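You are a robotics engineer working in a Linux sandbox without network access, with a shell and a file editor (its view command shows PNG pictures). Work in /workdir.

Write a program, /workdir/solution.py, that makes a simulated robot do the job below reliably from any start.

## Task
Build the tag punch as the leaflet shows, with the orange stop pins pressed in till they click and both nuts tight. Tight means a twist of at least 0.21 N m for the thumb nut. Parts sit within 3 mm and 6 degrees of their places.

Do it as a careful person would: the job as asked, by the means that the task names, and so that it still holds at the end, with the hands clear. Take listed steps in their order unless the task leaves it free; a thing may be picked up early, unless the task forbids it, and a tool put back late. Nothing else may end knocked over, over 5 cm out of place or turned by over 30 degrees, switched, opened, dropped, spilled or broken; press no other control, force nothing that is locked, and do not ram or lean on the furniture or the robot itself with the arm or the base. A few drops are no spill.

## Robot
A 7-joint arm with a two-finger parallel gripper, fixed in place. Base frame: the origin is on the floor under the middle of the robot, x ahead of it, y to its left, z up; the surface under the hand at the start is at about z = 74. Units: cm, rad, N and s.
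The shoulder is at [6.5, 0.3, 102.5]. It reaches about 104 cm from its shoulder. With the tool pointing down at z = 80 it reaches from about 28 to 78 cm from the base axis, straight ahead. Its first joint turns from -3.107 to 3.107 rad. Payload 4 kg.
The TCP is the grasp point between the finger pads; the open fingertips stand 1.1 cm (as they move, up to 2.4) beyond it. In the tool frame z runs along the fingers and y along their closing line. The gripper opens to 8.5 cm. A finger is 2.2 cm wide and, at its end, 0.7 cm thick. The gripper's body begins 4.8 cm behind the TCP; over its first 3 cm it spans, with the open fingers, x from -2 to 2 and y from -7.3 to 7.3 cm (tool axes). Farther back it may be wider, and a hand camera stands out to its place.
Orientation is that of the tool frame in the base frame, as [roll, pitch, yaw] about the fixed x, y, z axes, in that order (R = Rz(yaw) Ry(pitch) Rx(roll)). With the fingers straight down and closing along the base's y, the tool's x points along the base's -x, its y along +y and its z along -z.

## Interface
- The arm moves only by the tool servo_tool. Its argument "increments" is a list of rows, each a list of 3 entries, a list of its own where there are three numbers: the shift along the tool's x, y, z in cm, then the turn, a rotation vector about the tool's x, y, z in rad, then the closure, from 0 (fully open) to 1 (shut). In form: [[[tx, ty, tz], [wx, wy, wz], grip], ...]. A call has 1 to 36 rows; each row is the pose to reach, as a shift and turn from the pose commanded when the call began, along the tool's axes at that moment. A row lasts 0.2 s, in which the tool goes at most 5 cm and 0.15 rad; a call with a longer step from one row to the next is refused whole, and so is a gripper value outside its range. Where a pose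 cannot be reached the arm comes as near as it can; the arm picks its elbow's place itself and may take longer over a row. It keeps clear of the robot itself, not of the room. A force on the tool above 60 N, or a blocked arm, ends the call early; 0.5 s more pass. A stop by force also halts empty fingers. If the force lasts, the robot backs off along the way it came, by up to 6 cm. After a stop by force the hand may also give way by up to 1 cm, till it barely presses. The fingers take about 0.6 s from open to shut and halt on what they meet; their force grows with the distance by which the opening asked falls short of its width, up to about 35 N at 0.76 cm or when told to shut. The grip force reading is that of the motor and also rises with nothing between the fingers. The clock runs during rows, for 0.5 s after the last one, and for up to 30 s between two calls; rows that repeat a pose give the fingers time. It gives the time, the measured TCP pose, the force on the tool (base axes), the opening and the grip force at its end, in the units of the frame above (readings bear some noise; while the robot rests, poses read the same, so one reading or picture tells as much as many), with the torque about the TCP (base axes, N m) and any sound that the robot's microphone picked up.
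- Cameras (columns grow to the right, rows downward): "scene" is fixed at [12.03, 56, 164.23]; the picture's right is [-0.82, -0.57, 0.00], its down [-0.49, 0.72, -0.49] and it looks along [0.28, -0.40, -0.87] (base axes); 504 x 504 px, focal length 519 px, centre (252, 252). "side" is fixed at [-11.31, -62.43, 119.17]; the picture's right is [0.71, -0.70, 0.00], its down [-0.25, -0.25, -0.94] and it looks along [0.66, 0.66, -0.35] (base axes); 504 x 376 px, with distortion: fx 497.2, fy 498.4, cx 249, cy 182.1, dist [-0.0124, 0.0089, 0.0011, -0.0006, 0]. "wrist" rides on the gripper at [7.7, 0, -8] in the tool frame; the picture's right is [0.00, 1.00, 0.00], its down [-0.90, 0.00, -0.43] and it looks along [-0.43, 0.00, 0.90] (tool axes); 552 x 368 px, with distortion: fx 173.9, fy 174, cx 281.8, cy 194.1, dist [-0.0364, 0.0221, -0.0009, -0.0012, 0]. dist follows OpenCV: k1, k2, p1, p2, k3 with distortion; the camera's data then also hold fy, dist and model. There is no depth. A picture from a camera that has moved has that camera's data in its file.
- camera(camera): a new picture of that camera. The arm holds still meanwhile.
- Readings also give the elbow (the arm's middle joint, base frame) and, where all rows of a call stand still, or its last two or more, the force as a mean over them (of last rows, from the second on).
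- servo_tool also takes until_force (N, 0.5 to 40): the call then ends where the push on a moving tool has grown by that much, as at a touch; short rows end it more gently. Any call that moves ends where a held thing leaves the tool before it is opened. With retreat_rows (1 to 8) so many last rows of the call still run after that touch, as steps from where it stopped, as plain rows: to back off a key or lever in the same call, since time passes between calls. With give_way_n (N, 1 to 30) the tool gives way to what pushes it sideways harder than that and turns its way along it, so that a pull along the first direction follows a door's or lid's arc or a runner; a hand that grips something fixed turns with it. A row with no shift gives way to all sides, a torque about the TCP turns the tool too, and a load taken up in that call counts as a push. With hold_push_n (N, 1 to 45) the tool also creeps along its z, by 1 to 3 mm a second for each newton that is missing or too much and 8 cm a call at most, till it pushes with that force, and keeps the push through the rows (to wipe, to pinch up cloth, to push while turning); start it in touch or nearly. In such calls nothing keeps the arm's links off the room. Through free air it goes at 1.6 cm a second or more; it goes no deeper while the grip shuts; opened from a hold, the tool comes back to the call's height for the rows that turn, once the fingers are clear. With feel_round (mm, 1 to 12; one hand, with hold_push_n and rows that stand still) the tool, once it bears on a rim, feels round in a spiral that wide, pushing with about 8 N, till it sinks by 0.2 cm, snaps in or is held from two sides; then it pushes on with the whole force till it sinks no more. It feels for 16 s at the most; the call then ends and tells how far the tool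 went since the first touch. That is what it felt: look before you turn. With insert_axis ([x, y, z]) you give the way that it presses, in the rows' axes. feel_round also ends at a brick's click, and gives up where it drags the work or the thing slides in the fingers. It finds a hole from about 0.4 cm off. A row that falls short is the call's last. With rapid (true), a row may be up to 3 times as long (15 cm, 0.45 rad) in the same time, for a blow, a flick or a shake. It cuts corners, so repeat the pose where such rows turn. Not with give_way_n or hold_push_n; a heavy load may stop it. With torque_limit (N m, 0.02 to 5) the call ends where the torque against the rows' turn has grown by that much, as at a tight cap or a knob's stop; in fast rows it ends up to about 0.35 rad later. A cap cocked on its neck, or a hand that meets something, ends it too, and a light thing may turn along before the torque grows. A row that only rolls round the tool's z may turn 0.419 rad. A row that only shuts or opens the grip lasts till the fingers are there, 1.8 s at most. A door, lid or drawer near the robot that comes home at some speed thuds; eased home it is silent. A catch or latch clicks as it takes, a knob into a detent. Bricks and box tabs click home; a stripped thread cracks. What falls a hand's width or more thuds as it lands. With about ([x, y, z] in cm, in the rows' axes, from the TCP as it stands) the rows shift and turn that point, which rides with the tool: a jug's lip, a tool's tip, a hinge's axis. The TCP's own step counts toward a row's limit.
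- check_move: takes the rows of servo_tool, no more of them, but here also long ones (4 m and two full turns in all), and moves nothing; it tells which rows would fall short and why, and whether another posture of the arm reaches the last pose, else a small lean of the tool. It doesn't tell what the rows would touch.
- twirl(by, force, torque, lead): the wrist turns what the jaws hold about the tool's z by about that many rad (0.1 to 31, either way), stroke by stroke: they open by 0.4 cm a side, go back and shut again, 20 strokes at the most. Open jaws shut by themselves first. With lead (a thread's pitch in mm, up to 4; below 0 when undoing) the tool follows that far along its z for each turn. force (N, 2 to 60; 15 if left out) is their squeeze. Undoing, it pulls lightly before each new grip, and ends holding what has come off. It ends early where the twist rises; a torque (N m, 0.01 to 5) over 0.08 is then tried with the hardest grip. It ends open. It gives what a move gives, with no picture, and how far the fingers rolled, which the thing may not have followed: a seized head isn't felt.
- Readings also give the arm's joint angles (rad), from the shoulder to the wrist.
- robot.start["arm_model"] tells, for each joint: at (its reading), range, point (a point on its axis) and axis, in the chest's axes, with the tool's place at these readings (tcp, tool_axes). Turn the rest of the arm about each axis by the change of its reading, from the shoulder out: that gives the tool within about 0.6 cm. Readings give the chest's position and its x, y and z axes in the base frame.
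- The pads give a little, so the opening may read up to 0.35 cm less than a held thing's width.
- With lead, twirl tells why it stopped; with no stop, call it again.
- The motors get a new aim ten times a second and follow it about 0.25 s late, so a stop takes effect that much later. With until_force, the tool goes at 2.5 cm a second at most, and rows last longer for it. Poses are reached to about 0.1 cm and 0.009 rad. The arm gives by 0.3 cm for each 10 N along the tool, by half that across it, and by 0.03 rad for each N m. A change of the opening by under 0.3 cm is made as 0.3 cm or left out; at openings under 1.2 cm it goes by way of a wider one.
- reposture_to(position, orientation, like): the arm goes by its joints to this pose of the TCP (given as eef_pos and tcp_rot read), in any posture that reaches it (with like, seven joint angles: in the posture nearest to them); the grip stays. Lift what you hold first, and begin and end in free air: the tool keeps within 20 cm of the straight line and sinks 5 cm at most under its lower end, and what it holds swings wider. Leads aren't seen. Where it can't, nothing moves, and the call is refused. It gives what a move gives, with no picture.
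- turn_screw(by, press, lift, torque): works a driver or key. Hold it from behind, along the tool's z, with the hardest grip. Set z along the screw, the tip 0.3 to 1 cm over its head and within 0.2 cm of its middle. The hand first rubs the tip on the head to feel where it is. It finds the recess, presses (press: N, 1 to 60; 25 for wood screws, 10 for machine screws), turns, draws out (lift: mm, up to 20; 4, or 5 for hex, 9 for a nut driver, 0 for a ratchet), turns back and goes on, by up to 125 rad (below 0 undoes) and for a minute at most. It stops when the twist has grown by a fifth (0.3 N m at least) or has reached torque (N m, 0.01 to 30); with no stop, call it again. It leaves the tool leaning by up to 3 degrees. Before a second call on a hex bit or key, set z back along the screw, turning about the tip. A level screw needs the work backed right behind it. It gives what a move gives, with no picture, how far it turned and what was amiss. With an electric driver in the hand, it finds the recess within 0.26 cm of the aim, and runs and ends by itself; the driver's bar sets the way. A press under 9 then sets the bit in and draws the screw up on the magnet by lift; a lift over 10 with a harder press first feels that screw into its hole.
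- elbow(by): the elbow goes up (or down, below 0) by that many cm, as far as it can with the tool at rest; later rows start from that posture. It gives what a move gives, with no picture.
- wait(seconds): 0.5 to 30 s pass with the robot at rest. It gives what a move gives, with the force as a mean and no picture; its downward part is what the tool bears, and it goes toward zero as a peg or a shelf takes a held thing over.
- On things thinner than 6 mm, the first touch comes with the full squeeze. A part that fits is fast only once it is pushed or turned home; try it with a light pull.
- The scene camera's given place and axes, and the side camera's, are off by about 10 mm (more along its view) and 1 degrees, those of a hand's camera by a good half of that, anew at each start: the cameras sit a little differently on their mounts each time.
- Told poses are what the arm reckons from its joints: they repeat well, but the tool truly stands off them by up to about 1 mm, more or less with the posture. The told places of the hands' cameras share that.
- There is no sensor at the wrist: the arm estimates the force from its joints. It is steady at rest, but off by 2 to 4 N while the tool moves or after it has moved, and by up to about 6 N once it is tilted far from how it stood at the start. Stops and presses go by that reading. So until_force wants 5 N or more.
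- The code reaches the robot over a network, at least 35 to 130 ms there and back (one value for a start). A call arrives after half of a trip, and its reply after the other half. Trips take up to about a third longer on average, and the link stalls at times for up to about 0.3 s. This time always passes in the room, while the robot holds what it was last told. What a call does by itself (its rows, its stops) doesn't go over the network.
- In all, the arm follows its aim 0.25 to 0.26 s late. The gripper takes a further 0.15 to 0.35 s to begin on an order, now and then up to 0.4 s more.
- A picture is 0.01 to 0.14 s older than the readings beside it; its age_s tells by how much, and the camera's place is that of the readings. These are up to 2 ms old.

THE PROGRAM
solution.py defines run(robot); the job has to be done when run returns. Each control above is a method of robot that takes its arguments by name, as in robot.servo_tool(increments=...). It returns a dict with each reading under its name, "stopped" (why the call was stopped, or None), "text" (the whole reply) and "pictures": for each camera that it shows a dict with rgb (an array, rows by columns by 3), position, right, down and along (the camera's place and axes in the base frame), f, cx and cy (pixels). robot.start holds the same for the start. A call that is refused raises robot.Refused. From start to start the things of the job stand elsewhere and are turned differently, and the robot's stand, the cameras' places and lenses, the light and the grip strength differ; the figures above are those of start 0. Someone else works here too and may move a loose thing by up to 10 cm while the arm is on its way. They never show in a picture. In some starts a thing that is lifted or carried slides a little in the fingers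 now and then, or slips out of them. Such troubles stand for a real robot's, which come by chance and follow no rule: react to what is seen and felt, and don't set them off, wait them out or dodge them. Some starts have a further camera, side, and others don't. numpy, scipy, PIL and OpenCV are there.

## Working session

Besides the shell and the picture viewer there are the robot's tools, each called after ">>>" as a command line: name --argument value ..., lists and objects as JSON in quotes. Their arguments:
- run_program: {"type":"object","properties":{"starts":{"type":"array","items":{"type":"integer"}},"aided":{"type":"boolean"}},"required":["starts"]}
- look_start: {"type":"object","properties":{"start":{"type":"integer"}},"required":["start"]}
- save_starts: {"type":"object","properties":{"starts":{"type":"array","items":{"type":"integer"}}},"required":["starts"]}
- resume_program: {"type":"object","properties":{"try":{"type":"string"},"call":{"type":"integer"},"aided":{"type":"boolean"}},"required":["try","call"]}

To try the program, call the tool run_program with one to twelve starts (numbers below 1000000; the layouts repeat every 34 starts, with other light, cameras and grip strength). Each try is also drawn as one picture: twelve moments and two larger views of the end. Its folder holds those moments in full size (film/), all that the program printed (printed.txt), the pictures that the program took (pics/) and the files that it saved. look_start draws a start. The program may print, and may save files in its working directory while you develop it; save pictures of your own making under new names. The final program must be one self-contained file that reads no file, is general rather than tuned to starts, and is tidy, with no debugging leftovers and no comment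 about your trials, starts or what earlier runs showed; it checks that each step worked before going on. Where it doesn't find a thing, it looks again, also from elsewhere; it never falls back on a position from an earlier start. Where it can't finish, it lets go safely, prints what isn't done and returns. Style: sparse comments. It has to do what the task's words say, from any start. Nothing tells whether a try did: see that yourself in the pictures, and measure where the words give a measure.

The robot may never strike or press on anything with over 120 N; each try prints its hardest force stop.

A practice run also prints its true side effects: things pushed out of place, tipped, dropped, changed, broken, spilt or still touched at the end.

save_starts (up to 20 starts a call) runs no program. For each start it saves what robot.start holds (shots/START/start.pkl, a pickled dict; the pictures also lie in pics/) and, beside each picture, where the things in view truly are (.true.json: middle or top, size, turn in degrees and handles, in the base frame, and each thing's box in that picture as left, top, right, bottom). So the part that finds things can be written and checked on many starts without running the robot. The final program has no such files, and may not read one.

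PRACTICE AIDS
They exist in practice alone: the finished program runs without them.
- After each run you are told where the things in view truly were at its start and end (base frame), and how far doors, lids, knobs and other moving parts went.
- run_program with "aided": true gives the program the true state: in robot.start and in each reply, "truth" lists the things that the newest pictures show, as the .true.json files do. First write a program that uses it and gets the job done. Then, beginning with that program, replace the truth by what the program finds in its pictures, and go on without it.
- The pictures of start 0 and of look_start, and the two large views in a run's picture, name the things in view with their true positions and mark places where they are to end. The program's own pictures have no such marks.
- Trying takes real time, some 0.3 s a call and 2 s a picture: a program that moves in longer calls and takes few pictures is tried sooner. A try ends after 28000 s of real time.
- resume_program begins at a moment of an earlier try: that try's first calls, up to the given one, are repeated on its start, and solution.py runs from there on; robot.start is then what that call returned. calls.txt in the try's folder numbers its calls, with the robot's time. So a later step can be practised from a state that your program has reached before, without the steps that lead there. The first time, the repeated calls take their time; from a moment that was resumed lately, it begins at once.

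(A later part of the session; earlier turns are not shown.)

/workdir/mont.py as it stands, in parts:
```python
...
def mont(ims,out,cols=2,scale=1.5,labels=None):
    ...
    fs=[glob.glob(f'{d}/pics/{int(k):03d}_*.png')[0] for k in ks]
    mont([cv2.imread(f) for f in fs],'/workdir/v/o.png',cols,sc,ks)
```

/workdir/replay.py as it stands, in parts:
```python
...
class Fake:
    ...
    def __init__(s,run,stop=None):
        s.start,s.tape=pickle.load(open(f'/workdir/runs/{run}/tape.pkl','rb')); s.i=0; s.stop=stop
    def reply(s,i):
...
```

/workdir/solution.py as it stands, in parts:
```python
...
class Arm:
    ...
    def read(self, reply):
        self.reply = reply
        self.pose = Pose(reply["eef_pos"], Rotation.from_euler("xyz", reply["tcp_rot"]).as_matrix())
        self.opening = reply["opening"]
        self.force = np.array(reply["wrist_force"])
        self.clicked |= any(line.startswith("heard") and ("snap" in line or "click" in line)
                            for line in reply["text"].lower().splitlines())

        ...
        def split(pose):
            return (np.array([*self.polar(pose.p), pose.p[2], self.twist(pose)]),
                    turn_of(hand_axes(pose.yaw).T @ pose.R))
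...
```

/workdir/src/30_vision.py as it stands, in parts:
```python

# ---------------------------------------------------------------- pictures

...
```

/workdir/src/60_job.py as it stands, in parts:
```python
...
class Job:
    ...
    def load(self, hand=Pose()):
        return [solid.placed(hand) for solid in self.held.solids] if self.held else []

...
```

View /workdir/runs/021_start1/film.png

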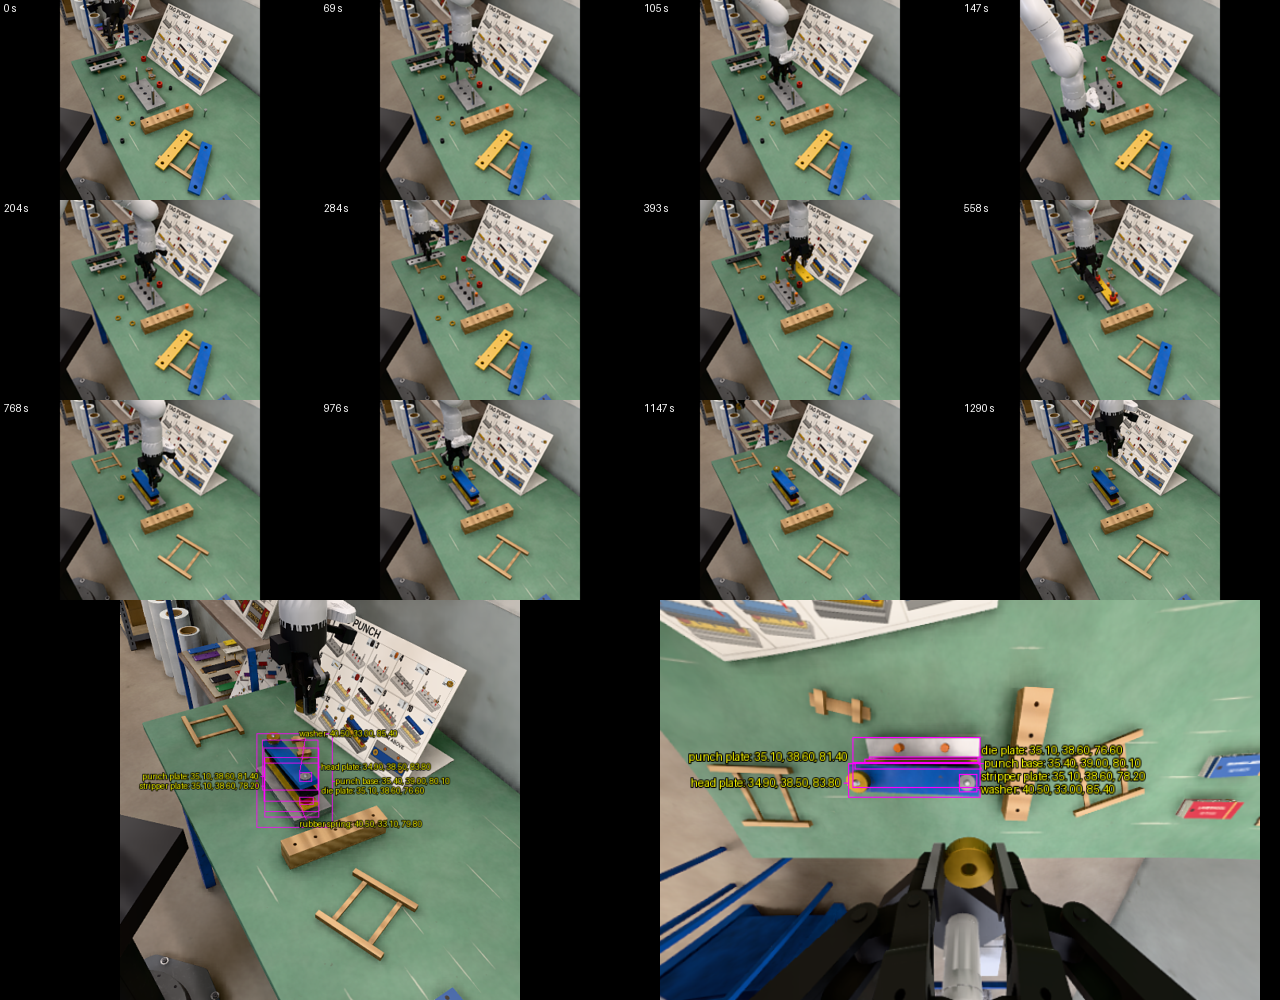

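```bash
cd /workdir; for s in 1 3 5 7 9 11 12 14; do tail -1 runs/021_start$s/log.txt; ls -l --time-style=full-iso runs/021_start$s/solution.py runs/021_start$s/film.png | cut -c25-; done; nproc; cat > lg.py <<'E'
import sys,re
t=open(f'/workdir/runs/{sys.argv[1]}/log.txt').read()
blocks=re.split(r'\n(?=[a-z ]+ t\d+ #\d+ )',t)
pat=sys.argv[2] if len(sys.argv)>2 else 'SETBACK|Trace'
W=int(sys.argv[3]) if len(sys.argv)>3 else 1500
for b in blocks:
    if re.search(pat,b): print(b.strip()[:W]); print()
E
python3 lg.py 021_start5 'nut t|head plate t'; python3 lg.py 021_start9 'nut t|head plate t|force on'; python3 lg.py 021_start12 'nut t|head plate t|SETBACK'
```

```text
END real 2960 s, calls 714
 1316224 1970-01-01 00:00:00.000000000 +0000 runs/021_start1/film.png
   62450 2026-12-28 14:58:14.684054912 +0000 runs/021_start1/solution.py
END real 2114 s, calls 745
 1293492 1970-01-01 00:00:00.000000000 +0000 runs/021_start3/film.png
   62450 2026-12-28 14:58:34.019476052 +0000 runs/021_start3/solution.py
END real 2978 s, calls 574
 1255763 1970-01-01 00:00:00.000000000 +0000 runs/021_start5/film.png
   62450 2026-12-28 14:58:33.072435714 +0000 runs/021_start5/solution.py
END real 2892 s, calls 714
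 1289937 1970-01-01 00:00:00.000000000 +0000 runs/021_start7/film.png
   62450 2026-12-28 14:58:31.278712711 +0000 runs/021_start7/solution.py
END real 2956 s, calls 536
 1260347 1970-01-01 00:00:00.000000000 +0000 runs/021_start9/film.png
   62450 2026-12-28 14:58:14.504127323 +0000 runs/021_start9/solution.py
END real 894 s, calls 277
 1312883 1970-01-01 00:00:00.000000000 +0000 runs/021_start11/film.png
   62450 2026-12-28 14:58:14.589728894 +0000 runs/021_start11/solution.py
END real 10118 s, calls 1131
 1185191 1970-01-01 00:00:00.000000000 +0000 runs/021_start12/film.png
   62450 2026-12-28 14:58:13.981328439 +0000 runs/021_start12/solution.py
END real 1543 s, calls 582
 1259604 1970-01-01 00:00:00.000000000 +0000 runs/021_start14/film.png
   62450 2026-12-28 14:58:33.199425075 +0000 runs/021_start14/solution.py
2
head plate t611 #429 at [53.   7.3 75.1] lean 0.0 along 0.0 gap 0.70 twist 1.1 [0.95 [-0.02  0.01 -0.28]] [0.90 [-0.02  0.02  0.13]] [0.86 [-0.03 -0.    0.03]] open 4.0 held [-0.03  0.   -0.08]
  spin 3.14 twist 1.2 hold[0.63 [ 0.04 -0.03  0.  ] [-0.019  0.011 -0.005]] base[0.72 [-0.    0.09] 0.004] (-0.4 -0.6 -3.1 F-2)->10.15 F[-1. -0. -3.] (-0.1 -0.2 -0.5 F2)(0.5 -0.5 -0.5 F2)(-0.2 1.0 -2.3 F-2)->8.89 F[-4.  2. -1.] seen[0.89 [ 0.02 -0.07  0.05]]

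thumb nut t716 #507 at [18.6 36.  74. ] lean 0.1 along 0.2 gap 0.70 twist 0.1 [1.00 [-0.08  0.03 -0.  ]] [0.93 [ 0.01 -0.    0.  ]] [0.87 [-0.01 -0.02  0.  ]] open 3.0 held [-0.02  0.    0.03]
  spin 1.57 twist -0.5 hold[0.88 [-0.05  0.02  0.  ] [ 0.002  0.023 -0.   ]] base[1.00 [ 0.01 -0.02] -0.001] (0.2 -0.0 -3.6 F-2)->11.11 F[-0.  0. -1.] seen[0.83 [0.   0.02 0.02]] base[0.90 [-0.01  0.01] -0.001] twirl(12.0 z10.99 None) twirl(24.0 z10.85 None) twirl(36.0 z10.68 None) twirl(37.7 z10.61 the twist at the wrist rose to the torque asked for) seen[0.80 [ 0.    0.02 -0.08]]

thumb nut t942 #540 at [12.8 33.5 74. ] lean 0.0 along 0.0 gap 0.70 twist -0.1 [1.00 [-0.08  0.01  0.  ]] [0.96 [-0.   -0.01  0.  ]] [0.94 [-0.01 -0.   -0.  ]] open 3.0 held [-0.04  0.    0.05]
  spin 1.57 twist -0.3 hold[0.78 [-0.03  0.02 -0.  ] [ 0.002 -0.001 -0.   ]] base[1.00 [-0.02  0.03] 0.000] (0.2 0.4 -2.2 F-1)->11.11 F[ 0. -1. -2.] seen[0.69 [0.   0.02 0.09]] base[0.92 [ 0.03 -0.01] 0.000] twirl(12.0 z11.05 None) twirl(24.0 z10.81 None) twirl(36.0 z10.57 None) twirl(38.1 z10.57 the twist at the wrist rose to the torque asked for) seen[0.79 [ 0.02  0.01 -0.  ]] 
END real 2978 s, calls 574

stop pin t149 #95 at [47.8 26.5 77.6] lean 0.0 along 0.0 gap 0.70 twist -0.0 [0.54 [ 0.08 -0.22 -0.  ]] [0.58 [ 0.05  0.09 -0.  ]] [0.54 [ 0.    0.01 -0.  ]] open 1.36 held [0.05 0.   0.04]
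  spin 4.71 twist -0.1 hold[0.69 [-0.1  -0.01  0.  ] [ 0.002  0.012 -0.   ]] base[0.88 [-0.03 -0.  ] 0.000] base[0.89 [ 0.   -0.03] -0.001] (0.4 0.1 -2.3 F9)(0.69 F4)(0.68 F10)(0.66 F13)(0.57 F20)(0.53 F24)(0.52 F30)(0.44 F34)(0.41 F40){#128 heard: snap stops so far: 1, the hardest at 60 N stopped in row 3: the force on the tool passed its limit at 60 N (the readings are from after the stop); the commanded pose is now the measured one} seen[0.84 [ 0.01 -0.01 -0.06]]

head plate t564 #403 at [48.7  3.9 75.2] lean 0.0 along 0.0 gap 0.70 twist 0.2 [0.98 [ 0.04 -0.19 -0.13]] [0.94 [0.   0.02 0.08]] [0.92 [ 0.02 -0.    0.  ]] open 4.0 held [0.03 0.   0.  ]
  spin 0.00 twist 1.4 hold[0.82 [ 0.02 -0.02  0.  ] [ 0.008 -0.001 -0.   ]] base[0.70 [-0.03  0.11] -0.006] (0.5 -0.1 -3.3 F-2)->10.15 F[-1.  2. -0.] (0.5 -0.9 -3.0 F0)->8.82 F[-2.  2. -2.] seen[0.88 [-0.   -0.07 -0.02]]

thumb nut t653 #469 at [34.9 50.2 74. ] lean 0.0 along 0.0 gap 0.70 twist -0.0 [0.98 [ 0.17 -0.08  0.  ]] [0.76 [-0.    0.01  0.  ]] [0.59 [ 0.03  0.03 -0.  ]] open 2.96 held [ 0.03  0.   -0.03]
  spin 4.71 twist -0.0 hold[0.88 [-0.05 -0.04 -0.  ] [-0.001  0.004 -0.   ]] base[0.99 [-0.01 -0.06] -0.001] (0.0 -0.3 -3.3 F0)->11.10 F[-0.  1.  1.] seen[0.84 [-0.01 -0.01  0.09]] base[0.88 [-0.01  0.05] 0.000] twirl(12.0 z10.94 None) twirl(24.0 z10.60 None) twirl(36.0 z10.24 None) twirl(37.5 z10.19 the twist at the wrist rose to the torque asked for) seen[0.72 [-0.01  0.01  0.01]]

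thumb nut t871 #502 at [19.  28.8 74. ] lean 0.0 along 0.0 gap 0.70 twist -0.1 [1.00 [ 0.12 -0.01  0.  ]] [0.98 [0. 0. 0.]] [0.94 [ 0.01  0.02 -0.  ]] open 3.0 held [0.04 0.   0.08]
  spin 4.71 twist -0.3 hold[0.80 [-0.07 -0.01  0.  ] [0.006 0.014 0.   ]] base[0.99 [-0.02 -0.  ] 0.000] (-0.2 0.1 -2.9 F0)->11.11 F[-3.  1.  1.] seen[0.67 [-0.02 -0.01  0.04]] base[0.84 [-0.    0.01] 0.001] twirl(12.0 z10.78 None) twirl(24.0 z10.56 None) twirl(36.0 z10.26 None) twirl(37.8 z10.21 the twist at the wrist rose to the torque asked for) seen[0.59 [-0.02 -0.01  0.03]] 
END real 2956 s, calls 536

stop pin t172 #103 at [50.4 32.8 77.6] lean 0.0 along 0.0 gap 0.70 twist -0.1 [0.88 [ 0.1  -0.08 -0.  ]] [0.76 [-0.01  0.02  0.  ]] [0.70 [-0.01  0.03  0.  ]] open 1.4 held [0.03 0.   0.02]
  spin 4.45 twist 1.2 hold[0.79 [0.05 0.04 0.  ] [ 0.002 -0.002  0.   ]] base[0.85 [ 0.01 -0.01] 0.001] base[0.87 [-0.02 -0.  ] 0.000] (0.3 0.2 -2.0 F12)(0.60 F3)(0.59 F9)(0.50 F13)(0.46 F18)(0.45 F22)(0.38 F28)(0.37 F33)(0.35 F37)(0.34 F43)(0.31 F49)seen[0.94 [-0.01 -0.   -0.12]] 
  SETBACK #139 the stop pin did not click []

head plate t638 #438 at [67.  14.  74.1] lean 0.0 along 0.0 gap 0.70 twist 0.7 [0.98 [ 0.13 -0.01 -0.43]] [0.85 [-0.01 -0.03  0.2 ]] [0.84 [-0.   -0.01  0.04]] open 4.0 held [-0.02  0.   -0.09]
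  spin 3.14 twist -0.2 hold[0.67 [ 0.06 -0.02  0.  ] [-0.008 -0.001 -0.001]] base[0.72 [-0.   -0.12] -0.018] (-0.2 -0.3 -3.1 F-2)->10.22 F[ 1. -2.  0.] (0.1 -0.6 -0.5 F5)(0.2 -0.2 -0.2 F3)(0.0 -0.5 -0.5 F4)(0.5 -0.3 -0.5 F4)(-0.2 -0.1 -0.4 F4)(-0.0 -0.8 -0.8 F5)(0.5 -0.2 -1.0 F3)(-1.2 -0.2 -0.7 F3)(1.9 -0.2 -0.8 F2)(-0.7 -0.1 -1.2 F2)(-1.3 -0.6 -1.0 F3)(2.0 0.0 -1.0 F3)
  SETBACK #491 the head plate did not go in ['stops so far: 1, the hardest at 60 N']

head plate t712 #493 base [0.57, 0.7, 0.28, 0.31, 0.22, 0.27, 0.28, 0.26, 0.15, 0.14] [31.906 35.127 74.005] -2.367
   pin block 0.57 0.11;   washer 0.74 0.69 0.29;   thumb nut 0.67 0.62 0.40;clutter 3253
  spin 3.14 twist -0.2 hold[0.84 [-0.02  0.05  0.  ] [ 0.017 -0.     0.006]] base[0.66 [ 0.01 -0.03] 0.006] (-0.1 -0.3 -2.6 F-2)->10.24 F[-1. -0. -1.] (-0.2 -0.3 -2.8 F-1)->8.82 F[ 1. -0. -2.] seen[0.83 [ 0.01  0.   -0.  ]]

thumb nut t826 #570 at [23.  52.4 74. ] lean 0.0 along 0.0 gap 0.70 twist 0.1 [1.00 [-0.01  0.03 -0.  ]] [0.91 [ 0.01 -0.01  0.  ]] [0.82 [ 0.01 -0.03  0.  ]] open 2.99 held [-0.04  0.   -0.02]
  spin 4.45 twist 1.2 hold[0.86 [-0.03  0.06 -0.  ] [ 0.008 -0.005 -0.   ]] base[0.92 [0.01 0.  ] -0.000] (-0.2 -0.0 -3.3 F-0)->11.08 F[-1. -3.  0.] seen[0.98 [-0.01  0.01  0.01]] base[0.91 [-0.  0.] 0.001] twirl(12.0 z10.88 None) twirl(24.0 z10.62 None) twirl(36.0 z10.36 None) twirl(41.0 z10.19 the twist at the wrist rose to the torque asked for) seen[0.63 [-0.04 -0.   -0.14]]

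thumb nut t1062 #603 at [ 4.5 45.8 74. ] lean 0.0 along 0.0 gap 0.70 twist -0.0 [1.00 [-0.12  0.03 -0.  ]] [0.91 [-0.01  0.01 -0.  ]] [0.84 [-0.01 -0.01  0.  ]] open 2.99 held [-0.03  0.    0.04]
  spin 4.45 twist 1.1 hold[0.76 [-0.05  0.02  0.  ] [-0.001  0.015  0.   ]] base[0.88 [-0.05 -0.04] -0.002] (-0.8 -0.1 -3.1 F1)->11.08 F[-1. -2.  4.] seen[0.88 [ 0.02 -0.    0.15]] base[0.86 [0.01 0.04] -0.000] twirl(12.0 z10.94 None) twirl(24.0 z10.62 None) twirl(31.3 z10.58 None) twirl(31.3 z10.58 the wrist has no room to roll) twirl(31.3 z10.58 the wrist has no room to roll) twirl(31.3 z10.58 the wrist has no room to roll) twirl(31.3 z10.58 the wrist has no room to roll) twirl(31.3 z10.58 the wrist has no room to roll) twirl(31.3 z10.58 the wrist has no room to roll) twirl(31.3 z10.58 the wrist has no room to roll) twirl(31.3 z10.58 the wrist has no room to roll) twirl(31.3 z10.58 the wrist has no room to roll) twirl(31.3 z10.58 the wrist has no room to roll) twirl(31.3 z10.58 the wrist has no room to roll) twirl(31.3 z10.58 the wrist has no room to roll) twirl(31.3 z10.58 the wrist has no room to roll) twirl(31.3 z10.58 the wrist has no room to roll) twirl(31.3 z10.58 the wrist has no room to roll) twirl(31.3 z10.58 the wrist has no room to roll) twirl(31.3 z10.58 the wrist has no room to roll) twirl(31.3 z10.58 the wrist has no room to roll) twirl(31.3 z10.58 the wrist has no room to roll) twirl(31.3 z10.58 the wrist has no room to roll) twirl(31.3 z10.58 the wrist has no room t
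```

```bash
cd /workdir; grep -o 'twirl([^)]*)' runs/021_start12/log.txt | uniq -c | tail -22; tail -c 600 runs/021_start12/log.txt; echo; python3 lg.py 021_start3 'SETBACK|spring t|head plate t' 1100
```

```text
      1 twirl(12.0 z10.88 None)
      1 twirl(24.0 z10.62 None)
      1 twirl(36.0 z10.36 None)
      1 twirl(41.0 z10.19 the twist at the wrist rose to the torque asked for)
      1 twirl(12.0 z10.94 None)
      1 twirl(24.0 z10.62 None)
      1 twirl(31.3 z10.58 None)
    465 twirl(31.3 z10.58 the wrist has no room to roll)
     17 twirl(31.3 z10.58 the arm has no room for the strokes)
     10 twirl(31.3 z10.58 the wrist has no room to roll)
      1 twirl(31.3 z10.58 the arm has no room for the strokes)
      1 twirl(31.3 z10.57 the arm has no room for the strokes)
      1 twirl(31.7 z10.58 the twist at the wrist rose to the torque asked for)
 room to roll) twirl(31.3 z10.58 the wrist has no room to roll) twirl(31.3 z10.58 the wrist has no room to roll) twirl(31.3 z10.58 the wrist has no room to roll) twirl(31.3 z10.58 the wrist has no room to roll) twirl(31.3 z10.58 the wrist has no room to roll) twirl(31.3 z10.58 the wrist has no room to roll) twirl(31.3 z10.58 the wrist has no room to roll) twirl(31.3 z10.58 the arm has no room for the strokes) twirl(31.3 z10.57 the arm has no room for the strokes) twirl(31.7 z10.58 the twist at the wrist rose to the torque asked for) seen[0.67 [ 0.01 -0.    0.05]] 
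END real 10118 s, calls 1131

rubber spring t366 #262 at [27.2 49.4 74. ] lean 0.0 along 0.0 gap 0.70 twist -0.1 [0.73 [0.13 0.02 0.  ]] [0.79 [0.02 0.01 0.  ]] [0.79 [ 0.01 -0.01  0.01]] open 2.55 held [-0.03  0.   -0.01]
  spin 4.71 twist -0.1 hold[0.73 [-0.03  0.05 -0.  ] [-0.001  0.016  0.   ]] base[0.91 [-0.01  0.  ] -0.002] (0.0 -0.1 -3.2 F0)->10.14 F[-0. -0. -1.] (-0.1 0.2 -3.5 F-1)->4.74 F[-1. -1.  1.] seen[0.65 [ 0.02 -0.03 -0.04]]

rubber spring t399 #286 at [31.7 80.2 74. ] lean 0.5 along 0.5 gap 0.70 twist 0.3 [0.72 [ 0.02 -0.06 -0.  ]] [0.63 [-0.03  0.01 -0.  ]] [0.61 [ 0.02  0.02 -0.  ]] open 2.61 held [-0.06  0.    0.03]
  spin 4.71 twist -0.4 {#297 stopped in row 6: the held thing left the tool; the commanded pose is now the measured one} 
  SETBACK #298 the arm stopped on its way ['mean force: [-0.98, -2.01, -1.48]']

rubber spring t417 #298 base [0.81, 0.56, 0.24, 0.29, 0.47, 0.37, 0.17, 0.17, 0.12, 0.1] [45.43  43.627 73.991] 2.147
   pin block 0.92 0.34;   punch plate 0.80 0.15;   head plate 0.89 0.33;   hole punch 0.96 0.95 0.94 0.60;   washer 0.77 0.76 0.82;   thumb nut 0.99 0.86 0.04;clutter 1920
  spin 4.71 twist -0.4 hold[0.06 [0.19 0.04 0.  ] [-0.002  0.004 -0.   ]] base[0.87 [ 0.   -0.01] 0.000] (-0.2 0.4 -2.7 F1)->10.17 F[-1.  0.  1.] (0.3 -0.1 -2.8 F1)->4.76 F[1. 2. 2.] seen[0.33 [-0.    0.01  3.08]] 
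  SETBACK #333 the rubber spring is not to be seen in its place []

rubber spring t483 #335 base [0.81, 0.62, 0.18, 0.2, 0.5, 0.47, 0.15, 0.18, 0.11, 0.11] [45.435 43.596 73.97 ] 2.147
   pin block 0.95 0.31;   punch plate 0.88 0.20;   head plate 0.96 0.45;   rubber spring 0.89 0.36;   hole punch 0.96 0.96 0.93 0.33;   washer 0.77 0.72 0.40;   thumb nut 0.96 0.89;clutter 2494
at [31.6 80.2 74. ] lean 0.4 along 0.5 gap 0.70 twist 0.0 [0.58 [-0.03 -0.13 -0.  ]] [0.61 [ 0.01  0.06 -0.  ]] [0.49 [0.03 0.   0.  ]] open 2.61 held [-0.02  0.    0.03]
  spin 4.71 twist -0.4 {#367 heard: thud stopped in row 7: the held thing left the tool; the commanded pose is now the measured one} 
  SETBACK #368 the arm stopped on its way ['mean force: [-0.26, 1.24, -0.71]']

rubber spring t545 #368 base [0.79, 0.57, 0.28, 0.29, 0.17, 0.11, 0.16, 0.18, 0.17, 0.22] [45.427 43.629 73.976] 2.147
   pin block 0.95 0.33;   punch plate 0.78 0.19;   head plate 0.94 0.44;   hole punch 1.00 0.96 0.94 0.94;   washer 0.76 0.74 0.52;   thumb nut 1.00 0.92 0.23;clutter 2499
  spin 4.71 twist -0.4 hold[0.11 [ 0.15 -0.02  0.  ] [-0.001  0.004  0.   ]] base[0.89 [-0.01  0.  ] 0.001] (-0.0 1.0 -2.8 F1)->10.20 F[ 1. -3.  1.] (0.7 0.4 -3.0 F2)->4.73 F[-0. -1. -1.] seen[0.21 [0.02 0.   0.34]] 
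  SETBACK #403 the rubber spring is not to be seen in its place []

rubber spring t613 #405 base [0.8, 0.54, 0.22, 0.19, 0.46, 0.31, 0.17, 0.17, 0.12, 0.09] [45.421 43.613 73.99 ] 2.146
   pin block 0.92 0.33;   punch plate 0.83 0.14;   head plate 0.90 0.19;   rubber spring 0.90 0.27;   hole punch 0.96 0.95 0.90 0.33;   washer 0.77 0.76 0.74;   thumb nut 0.97 0.86;clutter 2540
at [33.1 75.7 74. ] lean 0.3 along 0.5 gap 0.70 twist 0.1 [0.66 [ 0.04  0.03 -0.  ]] [0.74 [-0.01  0.    0.  ]] [0.61 [-0.   -0.02  0.  ]] open 2.61 held [-0.13  0.    0.14]
  spin 4.71 twist -0.4 hold[0.77 [0.04 0.03 0.  ] [0. 0. 0.]] base[0.87 [ 0.01 -0.04] 0.002] (0.1 0.2 -3.8 F-0)->10.13 F[-1. -0.  0.] (-0.5 -0.1 -3.2 F-0)->4.69 F[-1. -0.  0.] seen[0.69 [ 0.03 -0.    0.09]]

head plate t810 #546 at [63.9  8.8 74.8] lean 0.0 along 0.0 gap 0.70 twist 0.1 [0.93 [0.02 0.05 0.12]] [0.88 [-0.01  0.01 -0.18]] 
  SETBACK #554 the fingers met something on the way to the head plate ['mean force: [0.44, -2.88, 3.29]']

head plate t824 #556 base [0.74, 0.58, 0.23, 0.17, 0.54, 0.53, 0.17, 0.18, 0.11, 0.08] [45.441 43.61  73.997] 2.146
   pin block 0.95 0.06;   head plate 0.95 0.47;   washer 0.82 0.76 0.39;   thumb nut 0.99 0.88;clutter 2556
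at [63.9  8.8 74.8] lean 0.0 along 0.0 gap 0.70 twist 0.1 [0.96 [0.08 0.07 0.17]] [0.90 [-0.02  0.01 -0.15]] [0.91 [ 0.01 -0.   -0.01]] open 3.99 held [ 0.02  0.   -0.01]
  spin 0.00 twist 1.3 hold[0.93 [-0.03  0.04  0.  ] [ 0.005  0.003 -0.002]] base[0.66 [ 0.01 -0.26] 0.034] (-0.2 -0.7 -0.5 F2)(0.6 0.1 -0.8 F1)(-0.9 0.2 -0.7 F2)(0.1 -0.9 -0.9 F2)(0.4 0.6 -1.0 F3)(-1.5 -0.5 -1.2 F0)(0.9 -0.6 -1.1 F2)(-0.8 1.1 -1.1 F4)(-0.2 -1.6 -0.9 F2)(1.0 0.7 -0.9 F-0)(-1.5 0.6 -1.2 F2)(0.9 -1.0 -1.2 F2)
  SETBACK #627 the head plate did not go in []

head plate t938 #629 base [0.65, 0.48, 0.34, 0.57, 0.11, 0.1, 0.19, 0.22, 0.15, 0.15] [45.444 43.624 74.008] 2.147
   pin block 0.87 0.10;   washer 0.78 0.77 0.73;   thumb nut 0.90 0.60 0.30;clutter 2690
  spin 0.00 twist 1.3 hold[0.37 [ 0.01 -0.15 -0.  ] [-0.003  0.012  0.003]] base[0.75 [0.03 0.04] -0.004] (-0.1 -0.5 -3.3 F-3)->10.31 F[ 1.  0. -2.] (0.3 -0.8 -3.1 F-3)->9.54 F[ 1.  0. -2.] (0.1 -1.0 -2.5 F0)->9.55 F[ 0. -0. -0.] (-0.5 -0.7 -2.5 F0)->9.54 F[ 2.  1. -1.] (0.2 -1.4 -2.0 F-1)->9.55 F[ 1. -3.  7.] (0.2 -0.8 1.1 F-0)(0.2 -0.8 -0.0 F-1)(-0.0 -0.6 -0.3 F-1)(0.1 -0.5 1.6 F-0)(-0.1 -0.1 -2.2 F-3)->9.54 F[ 3.  3. -2.] (0.2 -0.3 -0.1 F-0)(-0.6 -0.2 0.1 F-1)(0.0 0.0 -1.0 F-1){#699 stopped in row 3: the held thing left the tool; the commanded pose is now the measured one} 
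  SETBACK #699 the head plate did not go in ['stopped in row 3: the held thing left the tool; the commanded pose is now the measured one']

head plate t1041 #701 base [0.75, 0.57, 0.23, 0.23, 0.53, 0.46, 0.13, 0.12, 0.2, 0.21] [45.38  43.568 73.982] 2.14
   pin block 0.91 0.08;   washer 0.76 0.69 0.44;   thumb nut 0.95 0.77 0.30;clutter 2616
  spin 0.00 twist 1.3 
  SETBACK #723 the head plate slipped out of the fingers []

head plate t1089 #723 base [0.73, 0.53, 0.21, 0.21, 0.53, 0.53, 0.13, 0.12, 0.12, 0.06] [45.376 43.557 73.971] 2.139
   pin block 0.93 0.08;   head plate 0.34 0.31;   washer 0.71 0.71 0.35;   thumb nut 0.98 0.98;clutter 2585

  SETBACK #744 no head plate lies where the fingers can take it []

END real 2114 s, calls 745
```

```bash
cd /workdir; python3 lg.py 021_start7 'SETBACK|nut t|head plate t' 900 | head -40; echo ------; python3 lg.py 021_start11 'pin t' 900 | head -14; echo -----; python3 lg.py 021_start14 'washer t' 900 | head -12
```

```text
die button t142 #77 at [40.5 62.1 74. ] lean 0.0 along 0.0 gap 0.70 twist -0.0 [0.85 [0.09 0.   0.  ]] [0.76 [0.   0.01 0.  ]] [0.65 [ 0.01  0.01 -0.  ]] open 1.6 held [0.01 0.   0.09]
{#87 stopped in row 7: the held thing left the tool; the commanded pose is now the measured one} 
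  SETBACK #88 the die button slipped out of the fingers ['mean force: [-0.34, 3.04, -1.54]']

head plate t657 #459 at [80.3 22.7 74. ] lean 0.4 along 3.5 gap 0.70 twist 0.5 [0.96 [-0.03 -0.04 -0.31]] [0.95 [ 0.   -0.    0.11]] [0.89 [-0.09  0.1   0.1 ]] open 4.0 held [-0.02  0.   -0.13]
  spin 3.14 twist 1.4 hold[0.86 [ 0.07 -0.01  0.  ] [-0.01  -0.027  0.   ]] base[0.70 [0.06 0.03] 0.005] (0.2 -0.7 -4.1 F-3)->10.15 F[ 0.  3. -3.] (0.0 -0.2 -3.3 F-1)->8.77 F[ 1.  3. -2.] seen[0.89 [-0.03 -0.03  0.03]]

thumb nut t741 #525 at [46.1 56.7 74. ] lean 0.0 along 0.0 gap 0.70 twist 0.1 [1.00 [ 0.05  0.05 -0.  ]] [0.85 [ 0.01 -0.    0.  ]] [0.80 [-0.01 -0.02  0.  ]] open 2.96 held [-0.04  0.    0.02]
  spin 1.57 twist -0.3 hold[0.82 [-0.07  0.02  0.  ] [ 0.01   0.013 -0.   ]] base[1.00 [0.01 0.03] 0.000] (0.2 0.3 -1.0 F5)(0.3 0.4 -0.8 F3)(-0.1 -0.4 -3.9 F0)->11.06 F[ 1.  2. -1.] seen[0.74 [-0.    0.02  0.02]] base[0.96 [ 0.02 -0.03] 0.000] twirl(12.0 z10.80 None) twirl(24.0 z10.61 None) twirl(36.0 z10.39 None) twirl(46.1 z10.20 the twist at the wrist rose to the torque asked for) seen[0.65 [ 0.03  0.02 -0.09]]

thumb nut t1006 #564 at [45.2 78.9 74. ] lean 0.6 along 0.5 gap 0.70 twist -0.3 [1.00 [ 0.06  0.02 -0.  ]] [0.99 [-0.01 -0.01  0.  ]] [0.96 [ 0.    0.01 -0.  ]] open 2.96 held [-0.11  0.    0.12]
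  spin 1.57 twist 0.0 hold[0.86 [ 0.05 -0.01 -0.  ] [ 0.001 -0.009  0.   ]] base[1.00 [-0.05 -0.  ] 0.001] (0.0 -0.0 -2.2 F-0)->11.72 F[0. 1. 8.] (0.0 0.2 -2.6 F2)->11.70 F[-0. -0. 10.] (-0.6 -0.3 -2.8 F1)->11.65 F[-1.  0.  9.] (0.8 0.3 -1.8 F2)->11.77 F[-1.  2.  2.] (-0.1 0.5 -2.2 F1)->11.62 F[-0. -0.  9.] (0.5 -1.4 -0.9 F1)(1.0 1.9 -1.1 F3)(-1.4 -0.5 -0.9 F3)(1.2 -0.6 -1.4 F1)->11.73 F[-0.  2.  2.] (-0.3 1.9 -1.0 F4)(-0.4 -1.9 -0.9 F3)(2.4 1.1 -1.3 F3)
  SETBACK #626 the thumb nut did not go in []

thumb nut t1088 #628 {#634 heard: thud stopped in row 4: the held thing left the tool; the commanded pose is now the measured one} {#636 heard: thud} base [0.75, 0.9, 0.54, 0.55, 0.35, 0.38, 0.18, 0.17, 0.14, 0.15] [39.264 46.706 73.973] -0.741
   pin block 0.95 0.10;clutter 1812
  spin 1.57 twist 0.0 
  SETBACK #650 the thumb nut slipped out of the fingers []

thumb nut t1128 #650 base [0.79, 0.92, 0.41, 0.35, 0.42, 0.51, 0.19, 0.14, 0.19, 0.18] [39.269 46.718 73.969] -0.741
   pin block 0.94 0.11;   thumb nut;clutter 1858

  SETBACK #671 no thumb nut lies where the fingers can take it []

thumb nut t1156 #671 base [0.79, 0.89, 0.21, 0.22, 0.61, 0.72, 0.27, 0.27, 0.18, 0.17] [39.286 46.701 73.966] -0.741
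   pin block 0.92 0.12;   thumb nut;clutter 1788

  SETBACK #692 no thumb nut lies where the fingers can take it []

thumb nut t1189 #692 base [0.75, 0.92, 0.21, 0.19, 0.39, 0.4, 0.55, 0.58, 0.27, 0.23] [39.274 46.693 73.993] -0.741
   pin block 0.95 0.11;   thumb nut;clutter 1856

  SETBACK #713 no thumb nut lies where the fingers can take it []

END real 2892 s, calls 714

------
stop pin t156 #95 at [46.8 33.5 77.6] lean 0.0 along 0.0 gap 0.70 twist 0.1 [0.96 [ 0.02  0.03 -0.  ]] [0.77 [ 0.    0.06 -0.  ]] [0.65 [ 0.02 -0.   -0.  ]] open 1.41 held [0.01 0.   0.01]
  spin 1.57 twist -0.4 hold[0.82 [-0.02 -0.02 -0.  ] [-0.002  0.014 -0.   ]] base[0.94 [ 0.02 -0.02] 0.002] base[0.99 [-0.01 -0.03] 0.000] (0.7 0.3 -1.5 F10)(0.51 F0)(0.16 F-0)(-0.06 F-0)(-0.35 F0)(-0.69 F1)(-0.86 F2)(-0.93 F6){#127 stops so far: 1, the hardest at 60 N stopped in row 3: the force on the tool passed its limit at 60 N (the readings are from after the stop); the commanded pose is now the measured one} seen[0.14 [-0.   -0.    0.24]] 
  SETBACK #129 the stop pin is not to be seen in its place ['stops so far: 1, the hardest at 60 N']

stop pin t203 #131 base [0.51, 0.9, 0.27, 0.31, 0.31, 0.27, 0.26, 0.23, 0.27, 0.25] [33.386 47.043 74.005] -0.848
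   pin block 0.94;   die plate 1.00 0.32;   stripper plate 0.99;   punch plate 0.82 0.26;   head plate 0.97 0.45;   stop pin 0.87;   spacer collar 0.89 0.94 0.41;   rubber spring 0.95 0.90 0.42;   hole punch 0.99 0.95 0.97 0.45;   washer 0.89 0.83 0.43;   thumb nut 0.94 0.94;clutter 2205
at [43.5 30.5 77.6] lean 0.0 along 0.0 gap 0.70 twist 0.1 [1.00 [-0.02  0.03  0.  ]] [0.85 [ 0.01  0.   -0.  ]] [0.73 [ 0.    0.01 -0.  ]] open 1.41 held [0.   0.   0.02]
  spin 1.57 twist -0.4 hold[0.79 [-0.02 -0.02 -0.  ] [-0.003  0.014 -0.   ]] base[0.92 [-0.03 -0.04] 0.001] base[0.99 [0.01 0.01] -0.001] (0.4 0.4 -1.7 F10)(0.61 F3)(0.61 F8)(0.58 F12)(0.50 F14)(0.49 F19)(0.48 F22)(0.37 F26)(0.36 F31)(0.35 F34)(0.35 F39)(0.32 F43)(0.31 F48){#189 heard: snap stops so far: 1, the hardest at 60

stop pin t305 #190 
  SETBACK #190 no stop pin lies where the fingers can take it ['heard: snap', 'stops so far: 1, the hardest at 60 N']

stop pin t308 #192 base [0.52, 0.89, 0.28, 0.31, 0.25, 0.29, 0.25, 0.24, 0.23, 0.23] [33.385 47.039 74.006] -0.848
   pin block 0.95;   die plate 0.99 0.60;   stripper plate 0.99;   punch plate 0.76 0.33;   head plate 0.97 0.45;   stop pin;   spacer collar 0.85 0.88 0.44;   rubber spring 0.91 0.88 0.43;   hole punch 0.98 0.97 0.99 0.80;   washer 0.84 0.83 0.78;   thumb nut 1.00 0.91 0.36;clutter 2186
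-----
washer t616 #439 at [71.1 24.8 75.1] lean 0.0 along 0.0 gap 0.70 twist -0.1 [1.00 [ 0.27 -0.09 -0.  ]] [0.96 [-0.02 -0.    0.  ]] [0.96 [0. 0. 0.]] open 2.4 held [0.04 0.   0.08]
  spin 1.57 twist -0.3 {#450 stopped in row 1: the held thing left the tool; the commanded pose is now the measured one} 
  SETBACK #451 the washer slipped out of the fingers ['mean force: [-1.16, -1.47, -2.52]']

washer t634 #453 base [0.75, 0.86, 0.36, 0.38, 0.38, 0.36, 0.28, 0.26, 0.23, 0.22] [59.117  7.056 73.954] -1.578
   pin block 0.90;   washer 0.80 0.52 0.50;   thumb nut 0.92 0.89;clutter 942
at [70.1 31.1 75.1] lean 0.0 along 0.0 gap 0.70 twist 0.1 [0.96 [ 0.05 -0.09 -0.  ]] [0.96 [-0.   -0.01  0.  ]] [0.95 [-0.  0.  0.]] open 2.31 held [ 0.06  0.   -0.05]
  spin 1.57 twist -0.3 hold[0.78 [-0.01  0.03 -0.  ] [-0.009 -0.003  0.   ]] base[0.91 [0.01 0.03] -0.002] (-0.4 -0.2 -3.1 F-0)->10.04 F[ 0. -1. -0.] seen[0.86 [ 0.02  0.01 -0.  ]]

washer t703 #495 
  SETBACK #495 no washer lies where the fingers can take it []
```

```bash
cd /workdir; cat mont.py; cat > pic.py <<'E'
import sys,pickle,cv2,numpy as np,mont
# pic.py RUN cols scale idx... : wrist pictures at (1-based) call numbers, nearest picture at or after
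run=sys.argv[1]; cols=int(sys.argv[2]); sc=float(sys.argv[3])
st,tape=pickle.load(open(f'/workdir/runs/{run}/tape.pkl','rb'))
ims=[]
for a in sys.argv[4:]:
    crop=None
    if '@' in a: a,c=a.split('@'); crop=[int(x) for x in c.split(',')]
    i=int(a)-1
    while isinstance(tape[i][2],tuple) or not tape[i][2]['pictures']: i+=1
    p=list(tape[i][2]['pictures'].values())[0]
    im=cv2.imdecode(p['rgb'],1)[...,::-1].copy()
    if crop:
        x,y,w=crop; im=cv2.resize(im[max(y-w//3,0):y+w//3,max(x-w//2,0):x+w//2],(552,368),interpolation=cv2.INTER_CUBIC)
    cv2.putText(im,str(i+1),(4,18),0,.6,(0,255,255),2); ims.append(im)
mont.mont(ims,'/workdir/v/o.png',cols,sc)
E
cat > tp.py <<'E'
import sys,pickle,numpy as np
st,tape=pickle.load(open(f'/workdir/runs/{sys.argv[1]}/tape.pkl','rb'))
for i in range(int(sys.argv[2])-1,int(sys.argv[3])):
    n,k,r=tape[i]
    if isinstance(r,tuple): print(i+1,n,r); continue
    o={a:(len(b) if a=='increments' else b) for a,b in k.items() if a!='camera'}
    print(i+1,n[:6],o.get('increments',''),'U' if 'until_force' in o else '','t%.1f'%r['t'],r['eef_pos'],'F',np.round(r['wrist_force'],1).tolist(),'op',r['opening'],'gf',r['gripper_force'],(r['stopped'] or '')[:50],*[l for l in r['text'].split('\n') if l.startswith('heard')])
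E
python3 tp.py 021_start11 108 129; python3 pic.py 021_start11 3 0.8 110@282,230,200 113@282,230,200 128 137 138 139
```

```text
import sys,cv2,numpy as np
def mont(ims,out,cols=2,scale=1.5,labels=None):
    o=[]
    for i,im in enumerate(ims):
        im=cv2.resize(im,None,fx=scale,fy=scale,interpolation=cv2.INTER_CUBIC)
        if labels is not None: cv2.putText(im,str(labels[i]),(4,16),0,.5,(0,255,255),1,cv2.LINE_AA)
        o.append(im)
    H=max(x.shape[0] for x in o);W=max(x.shape[1] for x in o)
    o=[np.pad(x,((0,H-x.shape[0]),(0,W-x.shape[1]),(0,0))) for x in o]
    while len(o)%cols: o.append(o[0]*0)
    cv2.imwrite(out,np.vstack([np.hstack(o[i:i+cols]) for i in range(0,len(o),cols)]))
if __name__=='__main__':
    d=sys.argv[1]; cols=int(sys.argv[2]); sc=float(sys.argv[3]); ks=sys.argv[4:]
    import glob
    fs=[glob.glob(f'{d}/pics/{int(k):03d}_*.png')[0] for k in ks]
    mont([cv2.imread(f) for f in fs],'/workdir/v/o.png',cols,sc,ks)
108 servo_ 1  t175.5 [33.51, 52.54, 83.38] F [-1.5, -1.3, 0.6] op 1.41 gf 37.1 
109 servo_ 4  t176.9 [33.52, 52.53, 80.43] F [-0.3, 0.2, 0.4] op 1.41 gf 36.9 Traceback (most recent call last):
  File "/workdir/tp.py", line 7, in <module>
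    print(i+1,n[:6],o.get('increments',''),'U' if 'until_force' in o else '','t%.1f'%r['t'],r['eef_pos'],'F',np.round(r['wrist_force'],1).tolist(),'op',r['opening'],'gf',r['gripper_force'],(r['stopped'] or '')[:50],*[l for l in r['text'].split('\n') if l.startswith('heard')])
                                                                                     ~^^^^^
KeyError: 't'
```

View /workdir/v/o.png

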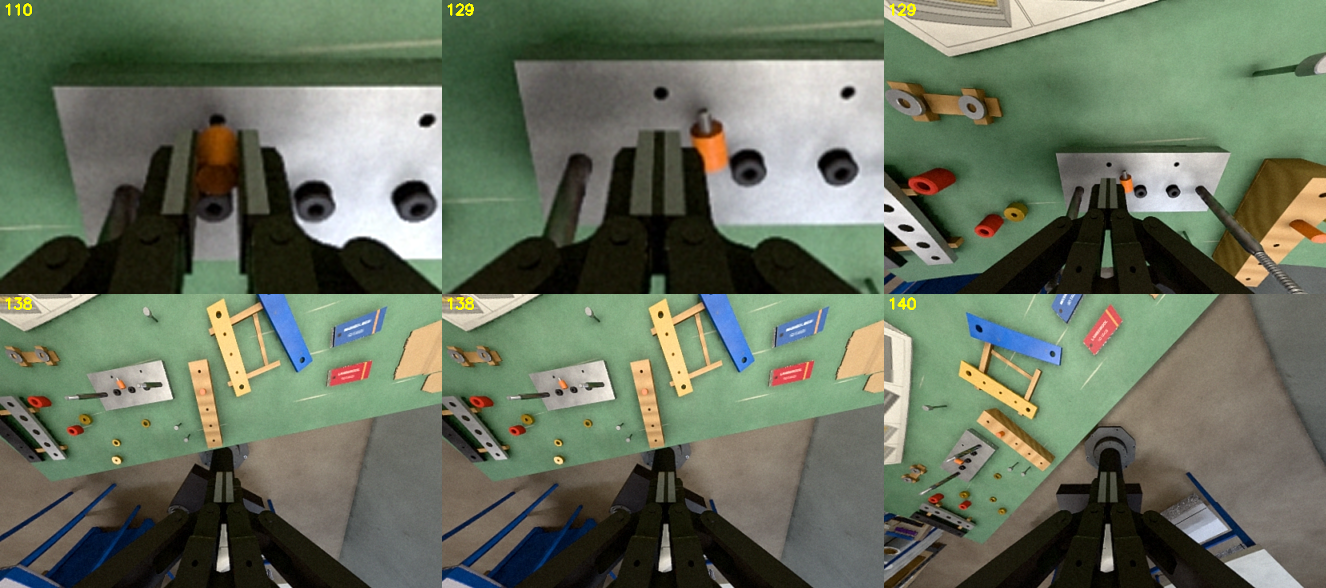

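```bash
cd /workdir; python3 - <<'E'
s=open('tp.py').read()
s=s.replace("    o={a","    if n=='camera': print(i+1,'camera'); continue\n    o={a")
open('tp.py','w').write(s)
E
python3 tp.py 021_start11 109 122; grep -h -A1 '^stop pin.* at ' runs/021_start*/log.txt | grep -o '(-\?[0-9.]* -\?[0-9.]* -\?[0-9.]* F-\?[0-9]*).*' | sed 's/heard: snap.*/SNAP/; s/seen.*//' | cut -c1-200
```

```text
109 servo_ 4  t176.9 [33.52, 52.53, 80.43] F [-0.3, 0.2, 0.4] op 1.41 gf 36.9 
110 camera
111 servo_ 2  t178.1 [33.48, 52.53, 80.21] F [-1.5, -0.5, 0.1] op 1.41 gf 36.9 
112 servo_ 8  t180.3 [33.47, 52.56, 79.74] F [-1.2, -2.3, 9.6] op 1.41 gf 37.0 
113 servo_ 1  t181.1 [33.47, 52.55, 79.74] F [0.5, 1.5, 2.3] op 1.41 gf 36.8 
114 servo_ 1  t182.7 [33.44, 52.48, 79.66] F [-1.1, 0.1, -0.7] op 2.24 gf 0.0 
115 servo_ 4  t184.2 [33.41, 52.53, 82.2] F [-0.5, 0.2, -0.5] op 2.24 gf 0.0 
116 servo_ 1  t185.1 [33.38, 52.48, 83.19] F [0.3, -0.4, -0.5] op 2.24 gf 0.0 
117 servo_ 1  t186.3 [33.38, 52.48, 83.19] F [0.2, -0.4, -0.2] op 0.0 gf 29.7 
118 servo_ 1  t187.2 [33.46, 52.49, 81.86] F [-0.7, 1.1, 0.6] op 0.0 gf 29.9 
119 servo_ 2  t188.2 [33.46, 52.47, 81.18] F [-0.4, -0.6, 0.3] op 0.0 gf 29.9 
120 servo_ 3  t189.4 [33.46, 52.51, 80.92] F [-0.9, -0.4, 0.2] op 0.0 gf 29.8 
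121 servo_ 3  t190.6 [33.47, 52.5, 80.57] F [-0.8, -1.6, -0.4] op 0.0 gf 29.9 
122 servo_ 3  t191.8 [33.46, 52.5, 80.35] F [-1.8, -0.6, -0.1] op 0.0 gf 29.5 
(-0.1 0.3 -2.5 F10)(0.54 F2)(0.53 F7)(0.51 F12)(0.41 F16){#125 SNAP
(0.7 0.2 -2.4 F12)(0.62 F5)(0.62 F10)(0.57 F14)(0.54 F18)(0.50 F23)(0.49 F29)(0.48 F35)(0.47 F39)(0.44 F44)(0.43 F50)(0.43 F53)
(0.7 0.3 -1.5 F10)(0.51 F0)(0.16 F-0)(-0.06 F-0)(-0.35 F0)(-0.69 F1)(-0.86 F2)(-0.93 F6){#127 stops so far: 1, the hardest at 60 N stopped in row 3: the force on the tool passed its limit at 60 N (the
(0.3 0.2 -2.0 F12)(0.60 F3)(0.59 F9)(0.50 F13)(0.46 F18)(0.45 F22)(0.38 F28)(0.37 F33)(0.35 F37)(0.34 F43)(0.31 F49)
(-0.7 0.4 -2.0 F12)(0.57 F1)(0.56 F9)(0.49 F15)(0.46 F18)(0.39 F25)(0.30 F30){#187 SNAP
(0.5 -0.2 -1.3 F12)(0.59 F2)(0.59 F7)(0.57 F10)(0.49 F13)(0.42 F18)(0.41 F21)(0.39 F26)(0.35 F30)(0.32 F34){#136 SNAP
(0.4 0.1 -2.3 F11)(0.55 F-0)(0.54 F5)(0.47 F8)(0.44 F11)(0.39 F16)(0.32 F19)(0.31 F24){#170 SNAP
(0.6 -0.1 -2.8 F9)(0.60 F4)(0.59 F9)(0.55 F14)(0.55 F17)(0.44 F23)(0.43 F27){#130 SNAP
(-0.1 -0.1 -3.6 F8)(0.53 F2)(0.53 F6)(0.48 F11)(0.42 F14){#161 SNAP
(-0.3 -0.1 -2.9 F9)(0.53 F-0)(0.47 F5)(0.44 F9)(0.38 F12){#147 SNAP
(0.2 0.2 -3.0 F8)(0.52 F-1)(0.51 F5)(0.47 F10)(0.40 F13){#178 SNAP
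(0.0 0.2 -3.2 F10)(0.52 F1)(0.50 F5)(0.50 F9)(0.44 F12)(0.40 F15)(0.40 F20){#170 SNAP
(0.5 -0.5 -1.8 F7)(0.63 F2)(0.62 F6)(0.49 F9)(0.43 F11)(0.37 F16){#202 SNAP
(0.4 0.1 -2.3 F9)(0.69 F4)(0.68 F10)(0.66 F13)(0.57 F20)(0.53 F24)(0.52 F30)(0.44 F34)(0.41 F40){#128 SNAP
(0.5 0.2 -3.3 F9)(0.54 F1)(0.54 F7)(0.48 F12){#158 SNAP
```

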